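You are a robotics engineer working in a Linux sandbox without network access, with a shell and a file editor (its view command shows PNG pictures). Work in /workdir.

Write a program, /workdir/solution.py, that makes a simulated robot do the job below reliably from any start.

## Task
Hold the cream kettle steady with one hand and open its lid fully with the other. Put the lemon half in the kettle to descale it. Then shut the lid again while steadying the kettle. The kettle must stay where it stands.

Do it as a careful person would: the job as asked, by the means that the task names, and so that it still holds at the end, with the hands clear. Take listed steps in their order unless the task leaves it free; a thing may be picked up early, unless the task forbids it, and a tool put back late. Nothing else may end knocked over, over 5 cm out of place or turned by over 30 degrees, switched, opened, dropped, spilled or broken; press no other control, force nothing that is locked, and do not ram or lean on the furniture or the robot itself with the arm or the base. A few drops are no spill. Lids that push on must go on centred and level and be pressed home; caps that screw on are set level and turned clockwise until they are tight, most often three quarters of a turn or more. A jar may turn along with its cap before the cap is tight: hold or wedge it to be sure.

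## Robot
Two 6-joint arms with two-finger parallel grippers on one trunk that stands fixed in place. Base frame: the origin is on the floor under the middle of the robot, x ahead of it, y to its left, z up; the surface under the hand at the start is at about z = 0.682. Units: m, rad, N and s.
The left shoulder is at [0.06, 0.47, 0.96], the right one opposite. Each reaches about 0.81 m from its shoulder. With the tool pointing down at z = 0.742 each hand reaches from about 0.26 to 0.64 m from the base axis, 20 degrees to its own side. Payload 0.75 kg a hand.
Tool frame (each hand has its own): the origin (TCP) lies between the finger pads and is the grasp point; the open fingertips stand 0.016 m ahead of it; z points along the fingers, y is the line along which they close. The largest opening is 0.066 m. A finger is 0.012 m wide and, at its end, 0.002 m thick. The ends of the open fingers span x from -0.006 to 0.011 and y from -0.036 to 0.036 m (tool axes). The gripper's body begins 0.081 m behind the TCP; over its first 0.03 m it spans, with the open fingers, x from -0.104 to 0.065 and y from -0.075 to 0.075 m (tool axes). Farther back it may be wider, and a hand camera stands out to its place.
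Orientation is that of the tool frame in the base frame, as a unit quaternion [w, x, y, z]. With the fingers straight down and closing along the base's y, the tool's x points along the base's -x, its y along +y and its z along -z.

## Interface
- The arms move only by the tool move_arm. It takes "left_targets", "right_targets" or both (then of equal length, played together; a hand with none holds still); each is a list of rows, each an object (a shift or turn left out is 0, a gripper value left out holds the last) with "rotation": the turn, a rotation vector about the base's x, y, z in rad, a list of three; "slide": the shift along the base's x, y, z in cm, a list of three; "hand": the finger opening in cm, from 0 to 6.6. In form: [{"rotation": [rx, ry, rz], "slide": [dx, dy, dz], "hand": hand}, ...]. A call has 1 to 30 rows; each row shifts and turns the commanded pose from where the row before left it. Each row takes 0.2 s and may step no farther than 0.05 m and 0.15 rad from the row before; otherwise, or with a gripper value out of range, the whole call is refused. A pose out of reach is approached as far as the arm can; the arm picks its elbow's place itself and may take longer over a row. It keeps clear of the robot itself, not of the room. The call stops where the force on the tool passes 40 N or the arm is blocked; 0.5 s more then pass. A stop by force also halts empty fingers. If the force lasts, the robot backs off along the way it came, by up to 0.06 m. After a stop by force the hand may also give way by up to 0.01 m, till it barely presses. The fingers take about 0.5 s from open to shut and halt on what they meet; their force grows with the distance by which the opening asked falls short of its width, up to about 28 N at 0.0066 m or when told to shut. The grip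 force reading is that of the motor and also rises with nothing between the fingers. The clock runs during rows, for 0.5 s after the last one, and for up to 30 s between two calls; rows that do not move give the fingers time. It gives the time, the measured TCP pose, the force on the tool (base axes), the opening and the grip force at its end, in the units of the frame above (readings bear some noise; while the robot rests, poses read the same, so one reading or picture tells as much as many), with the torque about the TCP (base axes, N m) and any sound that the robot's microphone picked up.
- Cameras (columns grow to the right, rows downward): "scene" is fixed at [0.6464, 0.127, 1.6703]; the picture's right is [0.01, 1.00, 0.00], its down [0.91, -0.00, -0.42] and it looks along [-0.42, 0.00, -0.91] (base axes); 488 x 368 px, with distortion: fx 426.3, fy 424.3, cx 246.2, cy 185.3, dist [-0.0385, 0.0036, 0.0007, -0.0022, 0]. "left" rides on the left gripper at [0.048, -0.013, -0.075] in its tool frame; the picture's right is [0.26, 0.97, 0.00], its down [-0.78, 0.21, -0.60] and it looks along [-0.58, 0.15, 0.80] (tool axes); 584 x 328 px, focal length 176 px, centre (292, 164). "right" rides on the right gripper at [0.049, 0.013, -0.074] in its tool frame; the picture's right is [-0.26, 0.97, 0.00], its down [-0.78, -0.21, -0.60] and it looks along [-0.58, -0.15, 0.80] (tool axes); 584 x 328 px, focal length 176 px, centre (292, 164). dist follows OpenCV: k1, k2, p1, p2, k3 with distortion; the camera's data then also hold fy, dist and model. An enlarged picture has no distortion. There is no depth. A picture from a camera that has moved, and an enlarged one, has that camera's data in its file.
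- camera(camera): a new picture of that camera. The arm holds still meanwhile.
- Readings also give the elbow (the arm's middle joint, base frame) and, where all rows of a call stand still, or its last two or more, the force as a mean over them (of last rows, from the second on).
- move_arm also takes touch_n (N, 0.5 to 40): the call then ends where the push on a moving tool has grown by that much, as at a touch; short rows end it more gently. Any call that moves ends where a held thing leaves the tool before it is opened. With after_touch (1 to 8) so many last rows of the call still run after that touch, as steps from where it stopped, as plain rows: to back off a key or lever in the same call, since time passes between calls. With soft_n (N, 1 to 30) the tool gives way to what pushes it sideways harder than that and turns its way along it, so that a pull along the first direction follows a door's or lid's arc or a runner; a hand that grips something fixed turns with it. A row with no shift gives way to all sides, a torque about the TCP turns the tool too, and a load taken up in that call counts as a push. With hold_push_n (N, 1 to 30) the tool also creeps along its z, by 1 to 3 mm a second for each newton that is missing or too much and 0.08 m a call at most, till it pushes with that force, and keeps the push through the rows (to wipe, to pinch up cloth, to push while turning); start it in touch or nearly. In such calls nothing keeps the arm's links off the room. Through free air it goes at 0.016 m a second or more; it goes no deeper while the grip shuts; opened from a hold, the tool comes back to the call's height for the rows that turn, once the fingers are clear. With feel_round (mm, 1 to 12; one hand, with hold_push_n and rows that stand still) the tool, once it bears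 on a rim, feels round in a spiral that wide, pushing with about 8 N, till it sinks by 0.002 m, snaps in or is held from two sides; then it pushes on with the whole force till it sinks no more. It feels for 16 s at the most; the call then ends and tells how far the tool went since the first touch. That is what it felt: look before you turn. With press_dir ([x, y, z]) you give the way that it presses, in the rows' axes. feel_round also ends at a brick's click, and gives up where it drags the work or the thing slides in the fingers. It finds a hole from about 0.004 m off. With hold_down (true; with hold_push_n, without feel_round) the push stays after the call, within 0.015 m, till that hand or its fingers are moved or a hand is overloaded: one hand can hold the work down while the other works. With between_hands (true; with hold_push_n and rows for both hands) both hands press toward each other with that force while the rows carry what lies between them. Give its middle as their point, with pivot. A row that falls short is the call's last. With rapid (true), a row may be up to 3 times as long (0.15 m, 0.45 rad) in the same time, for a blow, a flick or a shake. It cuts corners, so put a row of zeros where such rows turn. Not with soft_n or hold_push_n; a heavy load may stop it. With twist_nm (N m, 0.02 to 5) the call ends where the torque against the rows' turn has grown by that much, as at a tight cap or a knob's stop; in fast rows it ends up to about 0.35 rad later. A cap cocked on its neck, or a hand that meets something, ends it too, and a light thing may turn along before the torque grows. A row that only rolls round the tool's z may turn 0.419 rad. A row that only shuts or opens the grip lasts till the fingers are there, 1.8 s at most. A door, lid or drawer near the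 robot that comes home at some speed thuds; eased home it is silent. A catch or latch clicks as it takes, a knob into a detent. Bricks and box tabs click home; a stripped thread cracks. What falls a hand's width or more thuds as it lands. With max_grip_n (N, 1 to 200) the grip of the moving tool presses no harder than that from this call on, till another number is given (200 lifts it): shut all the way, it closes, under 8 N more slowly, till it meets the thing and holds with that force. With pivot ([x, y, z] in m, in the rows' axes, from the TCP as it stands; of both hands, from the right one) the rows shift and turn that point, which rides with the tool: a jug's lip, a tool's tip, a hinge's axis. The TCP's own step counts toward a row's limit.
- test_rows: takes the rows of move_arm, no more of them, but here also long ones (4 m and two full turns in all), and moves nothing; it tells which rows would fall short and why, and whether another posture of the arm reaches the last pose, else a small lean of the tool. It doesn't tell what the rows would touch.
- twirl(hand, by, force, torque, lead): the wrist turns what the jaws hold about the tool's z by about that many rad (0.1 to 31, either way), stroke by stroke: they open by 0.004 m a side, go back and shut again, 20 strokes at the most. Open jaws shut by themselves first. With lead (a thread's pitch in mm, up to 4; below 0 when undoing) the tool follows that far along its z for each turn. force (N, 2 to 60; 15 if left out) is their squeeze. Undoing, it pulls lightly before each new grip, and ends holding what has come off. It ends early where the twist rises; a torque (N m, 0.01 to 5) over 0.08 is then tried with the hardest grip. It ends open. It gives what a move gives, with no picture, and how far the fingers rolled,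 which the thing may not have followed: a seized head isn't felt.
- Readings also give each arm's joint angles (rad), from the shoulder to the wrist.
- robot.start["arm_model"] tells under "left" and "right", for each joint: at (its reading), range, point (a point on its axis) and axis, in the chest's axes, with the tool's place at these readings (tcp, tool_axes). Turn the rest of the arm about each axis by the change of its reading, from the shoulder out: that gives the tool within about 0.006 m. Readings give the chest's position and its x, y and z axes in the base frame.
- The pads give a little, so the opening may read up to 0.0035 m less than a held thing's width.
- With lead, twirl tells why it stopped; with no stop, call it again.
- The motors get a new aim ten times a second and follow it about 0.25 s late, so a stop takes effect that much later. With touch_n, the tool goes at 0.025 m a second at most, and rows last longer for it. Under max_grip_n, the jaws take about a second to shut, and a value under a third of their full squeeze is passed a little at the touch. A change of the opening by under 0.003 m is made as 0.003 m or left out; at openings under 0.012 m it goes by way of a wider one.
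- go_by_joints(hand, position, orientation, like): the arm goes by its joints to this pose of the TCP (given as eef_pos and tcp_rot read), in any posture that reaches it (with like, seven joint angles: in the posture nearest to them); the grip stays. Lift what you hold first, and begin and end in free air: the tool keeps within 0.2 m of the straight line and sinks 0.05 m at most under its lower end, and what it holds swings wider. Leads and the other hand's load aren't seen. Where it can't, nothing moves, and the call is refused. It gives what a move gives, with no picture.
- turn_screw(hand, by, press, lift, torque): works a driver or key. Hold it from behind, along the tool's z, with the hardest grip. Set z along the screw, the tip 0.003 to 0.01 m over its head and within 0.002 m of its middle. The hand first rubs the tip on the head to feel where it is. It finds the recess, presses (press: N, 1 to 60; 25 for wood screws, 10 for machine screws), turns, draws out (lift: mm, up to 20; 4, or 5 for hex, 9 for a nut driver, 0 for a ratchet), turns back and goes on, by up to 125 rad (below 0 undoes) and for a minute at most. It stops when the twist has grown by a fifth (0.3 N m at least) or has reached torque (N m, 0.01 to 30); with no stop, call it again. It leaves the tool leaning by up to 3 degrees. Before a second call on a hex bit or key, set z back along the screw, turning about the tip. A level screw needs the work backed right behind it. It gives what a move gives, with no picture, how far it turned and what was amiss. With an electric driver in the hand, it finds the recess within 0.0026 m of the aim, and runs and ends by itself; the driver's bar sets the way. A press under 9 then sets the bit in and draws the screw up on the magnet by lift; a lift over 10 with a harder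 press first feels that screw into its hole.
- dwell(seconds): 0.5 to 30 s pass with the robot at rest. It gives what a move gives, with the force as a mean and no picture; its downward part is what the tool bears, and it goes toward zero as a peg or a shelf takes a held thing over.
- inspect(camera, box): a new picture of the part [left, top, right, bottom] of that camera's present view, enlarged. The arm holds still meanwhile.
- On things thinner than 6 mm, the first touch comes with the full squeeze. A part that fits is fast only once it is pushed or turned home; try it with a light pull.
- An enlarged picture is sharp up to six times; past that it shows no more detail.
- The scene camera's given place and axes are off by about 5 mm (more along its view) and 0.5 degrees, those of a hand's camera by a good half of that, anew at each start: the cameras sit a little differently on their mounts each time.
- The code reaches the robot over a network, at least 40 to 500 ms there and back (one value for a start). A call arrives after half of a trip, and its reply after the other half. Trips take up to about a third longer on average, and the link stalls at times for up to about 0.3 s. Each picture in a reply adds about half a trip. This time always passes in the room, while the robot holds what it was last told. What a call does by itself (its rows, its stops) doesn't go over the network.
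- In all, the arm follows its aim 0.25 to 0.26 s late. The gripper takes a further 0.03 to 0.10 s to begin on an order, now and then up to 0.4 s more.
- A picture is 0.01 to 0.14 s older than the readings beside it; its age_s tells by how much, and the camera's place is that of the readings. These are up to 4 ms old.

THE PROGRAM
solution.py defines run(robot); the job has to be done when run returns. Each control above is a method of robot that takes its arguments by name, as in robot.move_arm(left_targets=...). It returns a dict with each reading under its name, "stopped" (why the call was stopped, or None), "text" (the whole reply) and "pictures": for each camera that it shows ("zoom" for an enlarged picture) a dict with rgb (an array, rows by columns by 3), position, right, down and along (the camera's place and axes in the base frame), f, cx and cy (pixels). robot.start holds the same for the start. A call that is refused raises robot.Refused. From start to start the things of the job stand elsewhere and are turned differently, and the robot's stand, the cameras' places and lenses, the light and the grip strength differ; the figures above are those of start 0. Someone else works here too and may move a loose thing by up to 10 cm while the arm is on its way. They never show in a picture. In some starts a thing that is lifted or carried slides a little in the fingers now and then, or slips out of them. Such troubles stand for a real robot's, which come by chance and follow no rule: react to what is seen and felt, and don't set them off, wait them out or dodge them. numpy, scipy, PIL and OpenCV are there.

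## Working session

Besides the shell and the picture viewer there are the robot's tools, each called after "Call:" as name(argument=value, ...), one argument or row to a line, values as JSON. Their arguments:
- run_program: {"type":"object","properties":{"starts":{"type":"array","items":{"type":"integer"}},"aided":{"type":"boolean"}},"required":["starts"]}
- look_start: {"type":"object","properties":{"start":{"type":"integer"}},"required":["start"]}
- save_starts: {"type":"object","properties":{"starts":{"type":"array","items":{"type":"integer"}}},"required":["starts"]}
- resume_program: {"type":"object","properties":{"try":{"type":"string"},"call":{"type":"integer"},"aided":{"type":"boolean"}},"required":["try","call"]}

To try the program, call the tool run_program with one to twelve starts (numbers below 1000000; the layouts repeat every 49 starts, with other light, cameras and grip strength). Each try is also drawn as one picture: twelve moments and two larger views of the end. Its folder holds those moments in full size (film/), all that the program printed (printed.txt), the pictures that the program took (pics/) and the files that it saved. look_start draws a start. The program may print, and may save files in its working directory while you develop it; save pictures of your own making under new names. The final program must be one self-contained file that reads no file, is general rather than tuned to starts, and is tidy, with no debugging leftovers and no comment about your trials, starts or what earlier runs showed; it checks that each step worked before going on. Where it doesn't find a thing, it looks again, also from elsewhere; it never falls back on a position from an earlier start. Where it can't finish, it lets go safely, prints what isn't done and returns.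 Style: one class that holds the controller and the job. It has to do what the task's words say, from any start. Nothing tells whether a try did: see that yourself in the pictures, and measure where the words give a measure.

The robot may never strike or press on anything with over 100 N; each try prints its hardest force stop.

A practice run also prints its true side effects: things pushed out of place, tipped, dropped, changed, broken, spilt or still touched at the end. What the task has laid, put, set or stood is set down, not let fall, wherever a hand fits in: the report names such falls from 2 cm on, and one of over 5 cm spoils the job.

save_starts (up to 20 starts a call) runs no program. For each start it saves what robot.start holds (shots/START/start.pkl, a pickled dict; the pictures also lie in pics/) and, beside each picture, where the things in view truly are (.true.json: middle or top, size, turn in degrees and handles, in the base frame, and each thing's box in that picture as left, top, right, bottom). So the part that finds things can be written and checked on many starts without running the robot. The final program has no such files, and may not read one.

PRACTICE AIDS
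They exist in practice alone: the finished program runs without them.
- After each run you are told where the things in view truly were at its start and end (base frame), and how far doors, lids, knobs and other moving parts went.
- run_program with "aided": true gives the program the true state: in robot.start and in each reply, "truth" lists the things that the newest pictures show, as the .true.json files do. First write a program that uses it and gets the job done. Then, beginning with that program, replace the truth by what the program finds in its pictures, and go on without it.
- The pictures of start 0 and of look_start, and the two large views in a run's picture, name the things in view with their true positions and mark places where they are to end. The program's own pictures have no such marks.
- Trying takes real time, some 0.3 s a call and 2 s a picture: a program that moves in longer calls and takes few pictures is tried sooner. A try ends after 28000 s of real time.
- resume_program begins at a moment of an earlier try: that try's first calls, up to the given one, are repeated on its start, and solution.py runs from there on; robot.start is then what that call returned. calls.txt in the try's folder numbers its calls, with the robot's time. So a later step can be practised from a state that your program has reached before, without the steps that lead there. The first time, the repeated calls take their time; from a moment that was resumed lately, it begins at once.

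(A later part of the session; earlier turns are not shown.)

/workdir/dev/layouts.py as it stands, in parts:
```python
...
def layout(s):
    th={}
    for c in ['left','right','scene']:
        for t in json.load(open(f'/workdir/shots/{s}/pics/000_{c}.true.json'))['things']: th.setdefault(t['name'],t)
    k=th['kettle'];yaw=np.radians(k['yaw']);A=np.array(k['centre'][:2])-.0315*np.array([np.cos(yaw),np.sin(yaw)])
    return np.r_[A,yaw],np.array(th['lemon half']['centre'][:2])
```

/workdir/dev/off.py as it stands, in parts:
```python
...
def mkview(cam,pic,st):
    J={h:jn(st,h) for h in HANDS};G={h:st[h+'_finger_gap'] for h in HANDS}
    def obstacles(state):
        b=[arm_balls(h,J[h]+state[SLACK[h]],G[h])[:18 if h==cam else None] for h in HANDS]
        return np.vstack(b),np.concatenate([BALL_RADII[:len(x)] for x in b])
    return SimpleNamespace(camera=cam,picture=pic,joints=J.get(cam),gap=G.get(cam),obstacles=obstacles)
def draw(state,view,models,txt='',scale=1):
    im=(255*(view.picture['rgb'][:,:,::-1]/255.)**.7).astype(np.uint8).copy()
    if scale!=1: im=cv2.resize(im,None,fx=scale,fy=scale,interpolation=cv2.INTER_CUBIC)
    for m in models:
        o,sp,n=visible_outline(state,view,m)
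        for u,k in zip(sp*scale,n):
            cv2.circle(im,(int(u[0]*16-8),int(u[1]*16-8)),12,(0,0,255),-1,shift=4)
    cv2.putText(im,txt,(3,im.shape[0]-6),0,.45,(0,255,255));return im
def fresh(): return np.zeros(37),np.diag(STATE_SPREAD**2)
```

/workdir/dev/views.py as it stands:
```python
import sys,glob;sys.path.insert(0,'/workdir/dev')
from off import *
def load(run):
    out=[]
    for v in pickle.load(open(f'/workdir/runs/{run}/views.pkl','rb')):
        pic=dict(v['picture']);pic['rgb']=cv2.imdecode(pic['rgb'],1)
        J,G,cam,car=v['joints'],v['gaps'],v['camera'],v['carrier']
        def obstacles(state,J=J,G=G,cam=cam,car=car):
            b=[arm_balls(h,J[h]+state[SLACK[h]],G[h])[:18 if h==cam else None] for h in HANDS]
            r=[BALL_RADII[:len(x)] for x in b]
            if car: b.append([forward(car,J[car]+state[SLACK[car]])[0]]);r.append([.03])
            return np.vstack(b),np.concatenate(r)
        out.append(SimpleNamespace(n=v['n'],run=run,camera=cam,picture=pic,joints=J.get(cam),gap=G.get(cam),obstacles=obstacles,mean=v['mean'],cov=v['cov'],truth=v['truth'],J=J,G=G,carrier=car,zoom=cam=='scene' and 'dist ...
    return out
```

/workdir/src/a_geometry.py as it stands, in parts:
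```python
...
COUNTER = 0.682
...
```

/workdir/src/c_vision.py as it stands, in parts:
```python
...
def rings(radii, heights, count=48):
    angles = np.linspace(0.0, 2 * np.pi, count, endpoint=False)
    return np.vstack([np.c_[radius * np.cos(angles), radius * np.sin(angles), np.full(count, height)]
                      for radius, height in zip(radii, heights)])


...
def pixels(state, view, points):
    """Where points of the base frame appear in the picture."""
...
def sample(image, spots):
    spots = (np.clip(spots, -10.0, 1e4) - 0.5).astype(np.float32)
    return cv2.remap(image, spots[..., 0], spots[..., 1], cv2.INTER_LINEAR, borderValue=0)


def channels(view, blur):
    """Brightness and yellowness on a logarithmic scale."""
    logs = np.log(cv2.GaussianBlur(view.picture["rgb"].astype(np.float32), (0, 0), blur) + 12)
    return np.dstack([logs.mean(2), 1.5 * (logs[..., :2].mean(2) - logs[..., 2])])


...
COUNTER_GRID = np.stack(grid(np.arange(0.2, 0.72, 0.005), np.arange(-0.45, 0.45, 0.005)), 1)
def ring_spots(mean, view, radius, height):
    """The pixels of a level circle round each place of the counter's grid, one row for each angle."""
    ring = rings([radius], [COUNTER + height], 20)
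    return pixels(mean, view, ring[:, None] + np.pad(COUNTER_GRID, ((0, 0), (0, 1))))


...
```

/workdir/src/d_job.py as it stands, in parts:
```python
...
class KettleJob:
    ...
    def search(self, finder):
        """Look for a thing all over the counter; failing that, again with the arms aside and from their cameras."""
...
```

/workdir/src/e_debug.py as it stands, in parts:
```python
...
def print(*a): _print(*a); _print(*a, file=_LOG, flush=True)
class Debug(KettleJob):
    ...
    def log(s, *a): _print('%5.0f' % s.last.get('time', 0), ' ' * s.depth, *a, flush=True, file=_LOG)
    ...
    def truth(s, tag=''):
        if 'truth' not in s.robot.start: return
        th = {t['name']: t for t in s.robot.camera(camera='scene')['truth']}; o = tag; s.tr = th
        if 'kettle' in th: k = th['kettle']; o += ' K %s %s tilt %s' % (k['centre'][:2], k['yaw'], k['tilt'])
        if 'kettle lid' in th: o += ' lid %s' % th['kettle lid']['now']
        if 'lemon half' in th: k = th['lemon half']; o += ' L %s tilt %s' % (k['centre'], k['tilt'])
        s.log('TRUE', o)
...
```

```bash
cd /workdir && cat > dev/lem.py <<'E'
import sys,glob,re
for f in sorted(glob.glob(f'/workdir/runs/{sys.argv[1]}_start*/log.txt')):
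    print('\n==',f.split('/')[-2],end='')
    for l in open(f):
        l=l.strip()
        if 'gap r 0.0 ' in l: print('\n',l.split()[0],'grip',l.split()[-2:],end='')
        elif ' G ' in l: m=re.search(r'G (\S+) \S+ rel (.*)',l);print(' |',m[1][3:],re.sub(r'[ .\[\]]+',' ',m[2]),end='')
        elif '!!' in l or 'ERR' in l or 'BAD' in l or 'nothing' in l: print('\n  ',l[:100],end='')
        elif re.search('TRUE (roll|rest)',l): print(' ',re.search(r' L (.*)',l)[1] if ' L ' in l else '-',end='')
E
python dev/lem.py 022
```

```text
== 022_start1
   6  see 4 left 0.29 n56 s3 BAD K [0.436 0.078 0.036] lid 0.0 L [0. 0. 0.] [0. 0. 0. 0. 0. 0.]
   27   see 10 right 0.01 n63 s9 BAD K [0.443 0.081 0.048] lid 0.0 L [ 0.406 -0.254  0.   ] [ 11.  -2. 
 57 grip ['0.0482', '8.4']  [0.404, -0.151, 0.697] tilt 150  [0.405, -0.151, 0.696] tilt 152  [0.406, -0.151, 0.696] tilt 156  [0.408, -0.151, 0.695] tilt 164  [0.408, -0.151, 0.695] tilt 167  [0.408, -0.151, 0.695] tilt 167  [0.408, -0.151, 0.695] tilt 167
   90  see 15 scene nothing
   90  see 16 scene nothing
 103 grip ['0.0475', '8.3'] | 475  -4 -6 11 167 | 473  -4 -5 10 167 | 473  -2 -8 10 167 | 473  -4 -6 11 167 | 473  -2 -8 10 167 | 473  -3 -5 11 167
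   123  see 20 scene nothing
 135 grip ['0.0453', '7.9'] | 453  12 -9 11 167 | 452  13 -10 10 166 | 452  13 -10 9 166 | 452  11 -10 10 166 | 452  14 -10 9 166 | 452  12 -10 10 167
 165 grip ['0.046', '8.0'] | 46  8 -1 10 180 | 458  8 -1 9 180 | 458  9 -2 9 180 | 458  9 -1 11 180 | 457  9 -3 10 180 | 457  8 -1 11 180
 196 grip ['0.0459', '8.1'] | 459  10 -0 10 179 | 457  9 -0 10 179 | 456  9 -0 8 179 | 456  9 1 10 180 | 456  10 -1 8 179 | 456  9 0 10 179
== 022_start30
   23   see 10 right 0.00 n65 s0 BAD K [0.358 0.088 1.704] lid 0.0 L [ 0.343 -0.101  0.   ] [-14. -22. 
 49 grip ['0.0487', '7.2']  [0.377, -0.128, 0.697] tilt 150  [0.377, -0.127, 0.696] tilt 151  [0.377, -0.127, 0.696] tilt 154  [0.376, -0.126, 0.696] tilt 158  [0.375, -0.124, 0.695] tilt 165  [0.375, -0.124, 0.695] tilt 167  [0.384, -0.121, 0.695] tilt 166
   84  see 15 scene nothing
   84  see 16 scene nothing
 96 grip ['0.0452', '7.8'] | 452  24 10 8 166 | 448  24 10 8 166 | 448  23 12 9 166 | 448  24 9 8 167 | 448  22 12 8 166 | 448  23 10 9 167
   113  see 20 scene nothing
 122 grip ['0.0471', '7.7'] | 471  -1 -0 11 167 | 468  -2 -0 11 167 | 468  -1 -1 11 167 | 468  -2 -1 11 167 | 468  -1 1 11 167 | 468  -1 0 12 167
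   140  see 24 scene nothing
 150 grip ['0.0471', '8.4'] | 471  -5 -2 12 167 | 469  -6 -2 11 167 | 469  -7 -4 10 166 | 469  -7 -2 12 167 | 468  -6 -4 11 166 | 468  -6 -2 12 166
   167  see 28 scene nothing
 177 grip ['0.0467', '7.7'] | 467  -13 -3 10 167 | 464  -12 -3 10 167 | 464  -13 -4 10 166 | 464  -13 -2 10 166 | 463  -12 -4 10 166 | 463  -13 -3 9 166
== 022_start41
   6  see 4 left 0.16 n56 s3 BAD K [0.474 0.011 1.863] lid 0.0 L [0. 0. 0.] [-0. -0. -0. -0. -0. -0.]
   10  see 5 right 0.26 n56 s3 BAD K [0.474 0.011 1.863] lid 0.0 L [0. 0. 0.] [0. 0. 0. 0. 0. 0.]
 39 grip ['0.0483', '7.6']  [0.417, -0.15, 0.696] tilt 161  [0.415, -0.15, 0.695] tilt 167  [0.415, -0.15, 0.695] tilt 167  [0.415, -0.15, 0.695] tilt 167  [0.415, -0.15, 0.695] tilt 167  [0.415, -0.15, 0.695] tilt 167  [0.415, -0.15, 0.695] tilt 167
   74  see 12 scene nothing
   74  see 13 scene nothing
   83   see 15 right 0.33 n60 s0 BAD K [0.479 0.012 1.862] lid 0.0 L [ 0.415 -0.146  1.   ] [ 26.  -1. 
   83   see 15 right 0.33 n60 s1 BAD K [0.479 0.012 1.862] lid 0.0 L [ 0.416 -0.144  1.   ] [ 26.   0. 
   90  see 16 scene nothing
   98   see 18 right 0.33 n60 s0 BAD K [0.479 0.012 1.862] lid 0.0 L [ 0.415 -0.146  1.   ] [ 24.  -2. 
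   101   see 19 right 0.32 n60 s1 BAD K [0.479 0.012 1.862] lid 0.0 L [ 0.416 -0.145  1.   ] [ 24.  -3.
   101   see 19 right 0.31 n60 s3 BAD K [0.479 0.012 1.862] lid 0.0 L [ 0.418 -0.144  1.   ] [ 24.  -5.
   109  see 20 scene nothing
   119   see 23 right 0.30 n60 s1 BAD K [0.479 0.012 1.862] lid 0.0 L [ 0.417 -0.146  1.   ] [ 25.  -5.
   119   see 23 right 0.31 n60 s2 BAD K [0.479 0.012 1.862] lid 0.0 L [ 0.418 -0.144  1.   ] [ 25.  -4.
   128  see 24 scene nothing
   138   see 27 right 0.32 n60 s1 BAD K [0.479 0.012 1.862] lid 0.0 L [ 0.417 -0.146  1.   ] [ 24.  -6.
   138   see 27 right 0.32 n60 s2 BAD K [0.479 0.012 1.862] lid 0.0 L [ 0.417 -0.145  1.   ] [ 25.  -6.
   146  see 28 scene nothing
   156   see 31 right 0.30 n59 s2 BAD K [0.479 0.012 1.862] lid 0.0 L [ 0.416 -0.147  1.   ] [ 24.  -6.
   156   see 31 right 0.28 n59 s2 BAD K [0.479 0.012 1.862] lid 0.0 L [ 0.417 -0.145  1.   ] [ 25.  -6.
   165  see 32 scene nothing
   173   see 34 right 0.34 n60 s0 BAD K [0.479 0.012 1.862] lid 0.0 L [ 0.417 -0.147  1.   ] [ 23.  -2.
   175   see 35 right 0.34 n60 s1 BAD K [0.479 0.012 1.862] lid 0.0 L [ 0.417 -0.145  1.   ] [ 25.  -6.
 182 grip ['0.0454', '7.7'] | 454  12 -1 11 167 | 447  12 -2 11 166 | 447  11 -1 10 166 | 447  12 -2 12 166 | 447  11 -1 11 166 | 447  11 -1 10 167
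   213   see 39 right 0.32 n60 s1 BAD K [0.478 0.016 1.86 ] lid 0.0 L [ 0.42  -0.147  1.   ] [ 25.  -9.
   213   see 39 right 0.33 n60 s2 BAD K [0.478 0.016 1.86 ] lid 0.0 L [ 0.421 -0.146  1.   ] [ 26.  -8.
   232   see 43 right 0.32 n60 s1 BAD K [0.478 0.016 1.86 ] lid 0.0 L [ 0.42  -0.148  1.   ] [ 24. -10.
   232   see 43 right 0.31 n60 s2 BAD K [0.478 0.016 1.86 ] lid 0.0 L [ 0.421 -0.146  1.   ] [ 26.  -9.
== 022_start45
 31 grip ['0.0479', '7.4']  [0.369, -0.105, 0.695] tilt 167  [0.369, -0.105, 0.695] tilt 167  [0.369, -0.105, 0.695] tilt 167  [0.369, -0.105, 0.695] tilt 167  [0.369, -0.105, 0.695] tilt 167  [0.369, -0.105, 0.695] tilt 167  [0.369, -0.105, 0.695] tilt 167
   59  see 12 scene nothing
   59  see 13 scene nothing
 71 grip ['0.0468', '8.8'] | 468  0 -3 11 167 | 463  1 -3 10 166 | 463  2 -4 11 167 | 463  0 -3 11 167 | 463  2 -3 11 167 | 463  1 -3 10 167
   89  see 17 scene nothing
 99 grip ['0.0473', '8.4'] | 473  5 -4 11 166 | 468  4 -5 11 166 | 468  5 -6 11 166 | 468  5 -5 12 166 | 468  5 -6 11 166 | 468  4 -6 11 166
   116  see 21 scene nothing
 126 grip ['0.0463', '9.3'] | 463  5 -6 10 166 | 461  5 -7 10 166 | 461  6 -7 10 166 | 461  4 -7 10 166 | 461  5 -8 10 166 | 461  5 -7 11 166
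   144  see 25 scene nothing
 154 grip ['0.0463', '7.6'] | 463  5 -7 11 166 | 457  5 -8 11 166 | 457  5 -9 11 166 | 457  4 -8 11 166 | 457  6 -8 11 166 | 457  4 -8 11 166
== 022_start7
   6  see 4 left 0.28 n56 s7 BAD K [0.417 0.113 3.007] lid -0.0 L [0. 0. 0.] [ 0.  0.  0. -0.  0.  0.]
 33 grip ['0.0454', '6.6']
   35   !! stopped in row 5 (right hand): the held thing left the tool; the commanded  [] {'left': 3, '
   ERR the right hand lost its hold
   35  see 12 scene nothing
   43   see 13 right 0.01 n64 s1 BAD K [0.415 0.118 3.008] lid 0.0 L [ 0.345 -0.135  0.   ] [-14.   3. 
 57 grip ['0.0451', '7.6']  [0.359, -0.1, 0.695] tilt 180  [0.359, -0.1, 0.695] tilt 180  [0.359, -0.1, 0.695] tilt 180  [0.359, -0.1, 0.695] tilt 180  [0.359, -0.1, 0.695] tilt 180  [0.359, -0.1, 0.695] tilt 180  [0.359, -0.1, 0.695] tilt 180
   78  see 18 scene nothing
   78  see 19 scene nothing
 94 grip ['0.0459', '7.3'] | 459  15 10 11 177 | 452  15 10 11 177 | 452  14 11 11 177 | 452  16 10 11 177 | 452  13 11 12 177 | 452  14 10 11 177
   110  see 23 scene nothing
 121 grip ['0.0449', '7.9'] | 449  16 9 9 174 | 447  15 10 9 174 | 447  13 11 10 174 | 447  14 9 9 174 | 446  12 10 9 174 | 446  13 10 9 174
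   139  see 27 scene nothing
 148 grip ['0.0461', '8.4'] | 461  10 7 11 178 | 454  9 8 11 178 | 452  8 9 11 178 | 452  10 7 12 178 | 452  7 8 12 178 | 452  9 7 11 178
   165  see 31 scene nothing
 175 grip ['0.0452', '7.8'] | 452  10 5 8 177 | 446  10 6 8 177 | 439  9 8 8 173 | 439  11 7 7 173 | 439  9 8 8 173 | 433  10 8 6 171
== 022_start8
 32 grip ['0.0472', '8.1']  [0.404, -0.064, 0.695] tilt 167  [0.404, -0.064, 0.695] tilt 167  [0.404, -0.064, 0.695] tilt 167  [0.404, -0.064, 0.695] tilt 167  [0.404, -0.064, 0.695] tilt 167  [0.404, -0.064, 0.695] tilt 167  [0.403, -0.045, 0.697] tilt 146
   70  see 12 scene nothing
   70  see 13 scene nothing
   76   see 14 right 0.31 n64 s2 BAD K [0.356 0.111 0.401] lid 0.0 L [ 0.405 -0.038  1.   ] [  3. -15. 
   76   see 14 right nothing
   81  see 15 scene nothing
   86   see 16 right 0.31 n64 s2 BAD K [0.356 0.111 0.401] lid 0.0 L [ 0.405 -0.039  1.   ] [  3. -14. 
   86   see 16 right nothing
   91  see 17 scene nothing
   96   see 18 right 0.31 n64 s2 BAD K [0.357 0.111 0.401] lid 0.0 L [ 0.405 -0.038  1.   ] [  3. -14. 
   96   see 18 right nothing
   101  see 19 scene nothing
   106   see 20 right 0.32 n64 s2 BAD K [0.357 0.111 0.401] lid 0.0 L [ 0.404 -0.038  1.   ] [  3. -14.
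   106   see 20 right nothing
   111  see 21 scene nothing
   116   see 22 right 0.32 n64 s2 BAD K [0.357 0.111 0.401] lid 0.0 L [ 0.404 -0.038  1.   ] [  3. -14.
   116   see 22 right nothing
   121  see 23 scene nothing
   126   see 24 right 0.32 n64 s2 BAD K [0.357 0.111 0.401] lid 0.0 L [ 0.404 -0.038  1.   ] [  3. -14.
   126   see 24 right nothing
   131  see 25 scene nothing
   136   see 26 right 0.31 n64 s2 BAD K [0.357 0.111 0.401] lid 0.0 L [ 0.404 -0.039  1.   ] [  2. -13.
   136   see 26 right nothing
   141  see 27 scene nothing
   146   see 28 right 0.31 n64 s2 BAD K [0.357 0.111 0.401] lid 0.0 L [ 0.404 -0.039  1.   ] [  3. -13.
   146   see 28 right nothing
```

```bash
cd /workdir/dev && cat > t_l.py <<'E'
from views import *
ims=[]
for run,ns in(('022_start8',[12,13,14]),('022_start41',[12,13,15]),('022_start7',[18,21,22]),('022_start1',[15,17,19])):
    for v in load(run):
        if v.n in ns:
            l=np.array(v.truth['lemon half']['centre']);m=v.mean
            if v.camera!='scene': l=np.r_[m[4:6],.695]
            u=pixels(m,v,l).astype(int);im=draw(m,v,[]);r=int(np.linalg.norm(pixels(m,v,l+[.05,0,0])-u).clip(25,None)) if v.camera=='scene' else 70
            im=cv2.copyMakeBorder(im,200,200,200,200,0)[u[1]+200-r:u[1]+200+r,u[0]+200-r:u[0]+200+r]
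            ims.append(cv2.resize(im,(220,220),interpolation=cv2.INTER_CUBIC))
cv2.imwrite('/tmp/m.png',np.vstack([np.hstack(ims[:6]),np.hstack(ims[6:12])]))
E
python t_l.py
```

```text
(no output)
```

View /tmp/m.png

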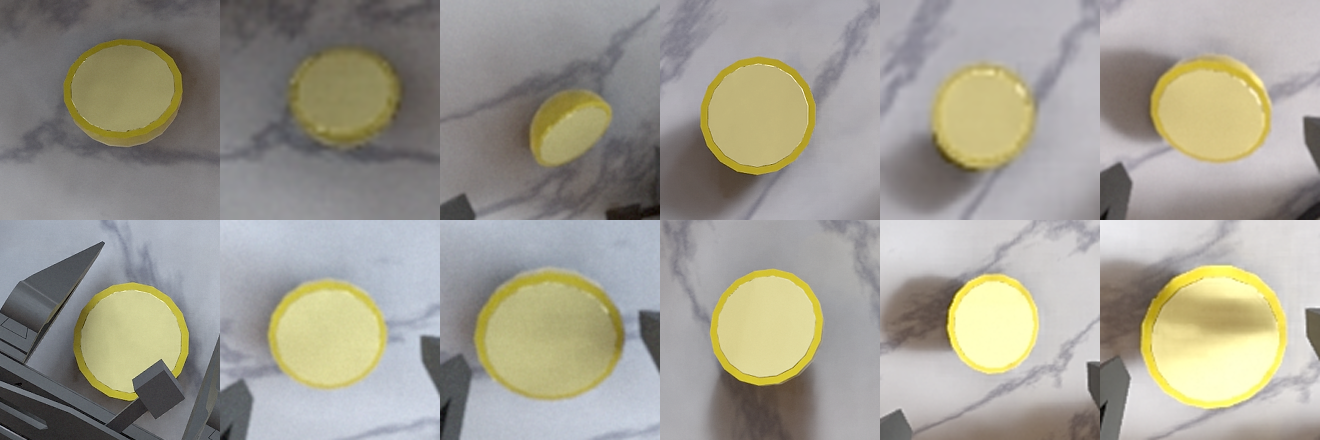

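```bash
cd /workdir/dev && cat > t_y.py <<'E'
from views import *
def yel(v,m,l,h):
    y=channels(v,1.0)[...,1]
    r=lambda R:sample(y,pixels(m,v,rings([R],[COUNTER+h],20)+[l[0],l[1],0])[None])[0]
    return np.median(r(.01)),np.percentile(r(.015),30),np.percentile(r(.038),70)
a=[];fp=[]
for s in range(49):
    st=pickle.load(open(f'/workdir/shots/{s}/start.pkl','rb'));k,l=layout(s);v=mkview('scene',st['pictures']['scene'],st);m,c=fresh()
    a.append(yel(v,m,l,.008))
    y=channels(v,1.0)[...,1]
    i,o=(sample(y,ring_spots(m,v,R,.016)) for R in(.015,.038));ct=np.percentile(i,30,axis=0)-np.maximum(np.percentile(o,70,axis=0),0)
    ct[(np.linalg.norm(COUNTER_GRID-l,axis=1)<.04)|(COUNTER_GRID[:,1]>.18)|(COUNTER_GRID[:,0]>.64)]=0;fp.append((round(float(ct.max()),2),s,COUNTER_GRID[ct.argmax()].round(2).tolist()))
a=np.array(a);print(np.sort(a[:,0]).round(2));print(np.sort(a[:,1]-np.maximum(a[:,2],0)).round(2)[:10],a[:,2].min(),a[:,2].max());print(sorted(fp)[::-1][:8])
for r in sorted(glob.glob('/workdir/runs/022_*')):
    o=[]
    for v in load(r.split('/')[-1]):
        if v.camera=='scene' and not v.zoom and v.truth and v.truth['lemon half']['tilt']>90: o.append(np.round(yel(v,v.mean,v.truth['lemon half']['centre'],.024),2))
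    print(r[-8:],o[0],o[-1])
E
python t_y.py
```

```text
[1.38 1.46 1.53 1.53 1.55 1.55 1.57 1.59 1.6  1.61 1.63 1.65 1.67 1.71 1.72 1.74 1.76 1.78 1.78 1.79 1.82 1.82 1.84 1.85 1.86 1.87 1.87 1.88 1.88 1.89 1.89 1.89 1.9  1.9  1.9  1.92 1.92 1.93 1.95
 1.98 2.01 2.04 2.06 2.06 2.07 2.09 2.09 2.14 2.17]
[0.08 0.21 0.27 0.29 0.31 0.36 0.66 0.9  0.92 0.95] -0.17755266 0.30020505
[(0.23, 19, [0.64, -0.1]), (0.19, 17, [0.44, 0.05]), (0.18, 33, [0.26, -0.26]), (0.16, 23, [0.25, -0.24]), (0.16, 14, [0.24, -0.14]), (0.16, 8, [0.34, 0.05]), (0.15, 48, [0.54, 0.11]), (0.15, 20, [0.53, 0.06])]
2_start1 [ 0.75  0.76 -0.01] [ 0.82  0.82 -0.02]
_start30 [ 0.77  0.76 -0.03] [ 0.73  0.73 -0.08]
_start41 [ 0.8   0.8  -0.05] [ 0.8   0.8  -0.05]
_start45 [ 0.59  0.59 -0.09] [ 0.61  0.61 -0.1 ]
2_start7 [ 0.64  0.62 -0.05] [ 0.65  0.65 -0.13]
2_start8 [0.79 0.76 0.02] [0.8  0.77 0.02]
```

```bash
cd /workdir && ls && wc -l src/*.py && cat build.sh
```

```text
build.sh
dev
log.txt
pics
runs
shots
solution.py
src
src_019
start0
  231 src/a_geometry.py
  334 src/b_planner.py
  326 src/c_vision.py
  610 src/d_job.py
   73 src/e_debug.py
 1574 total
#!/bin/bash
cd /workdir
cat src/a_geometry.py src/b_planner.py src/c_vision.py src/d_job.py > solution.py
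[ "$1" = final ] || cat src/e_debug.py >> solution.py
python -c "import solution"
```

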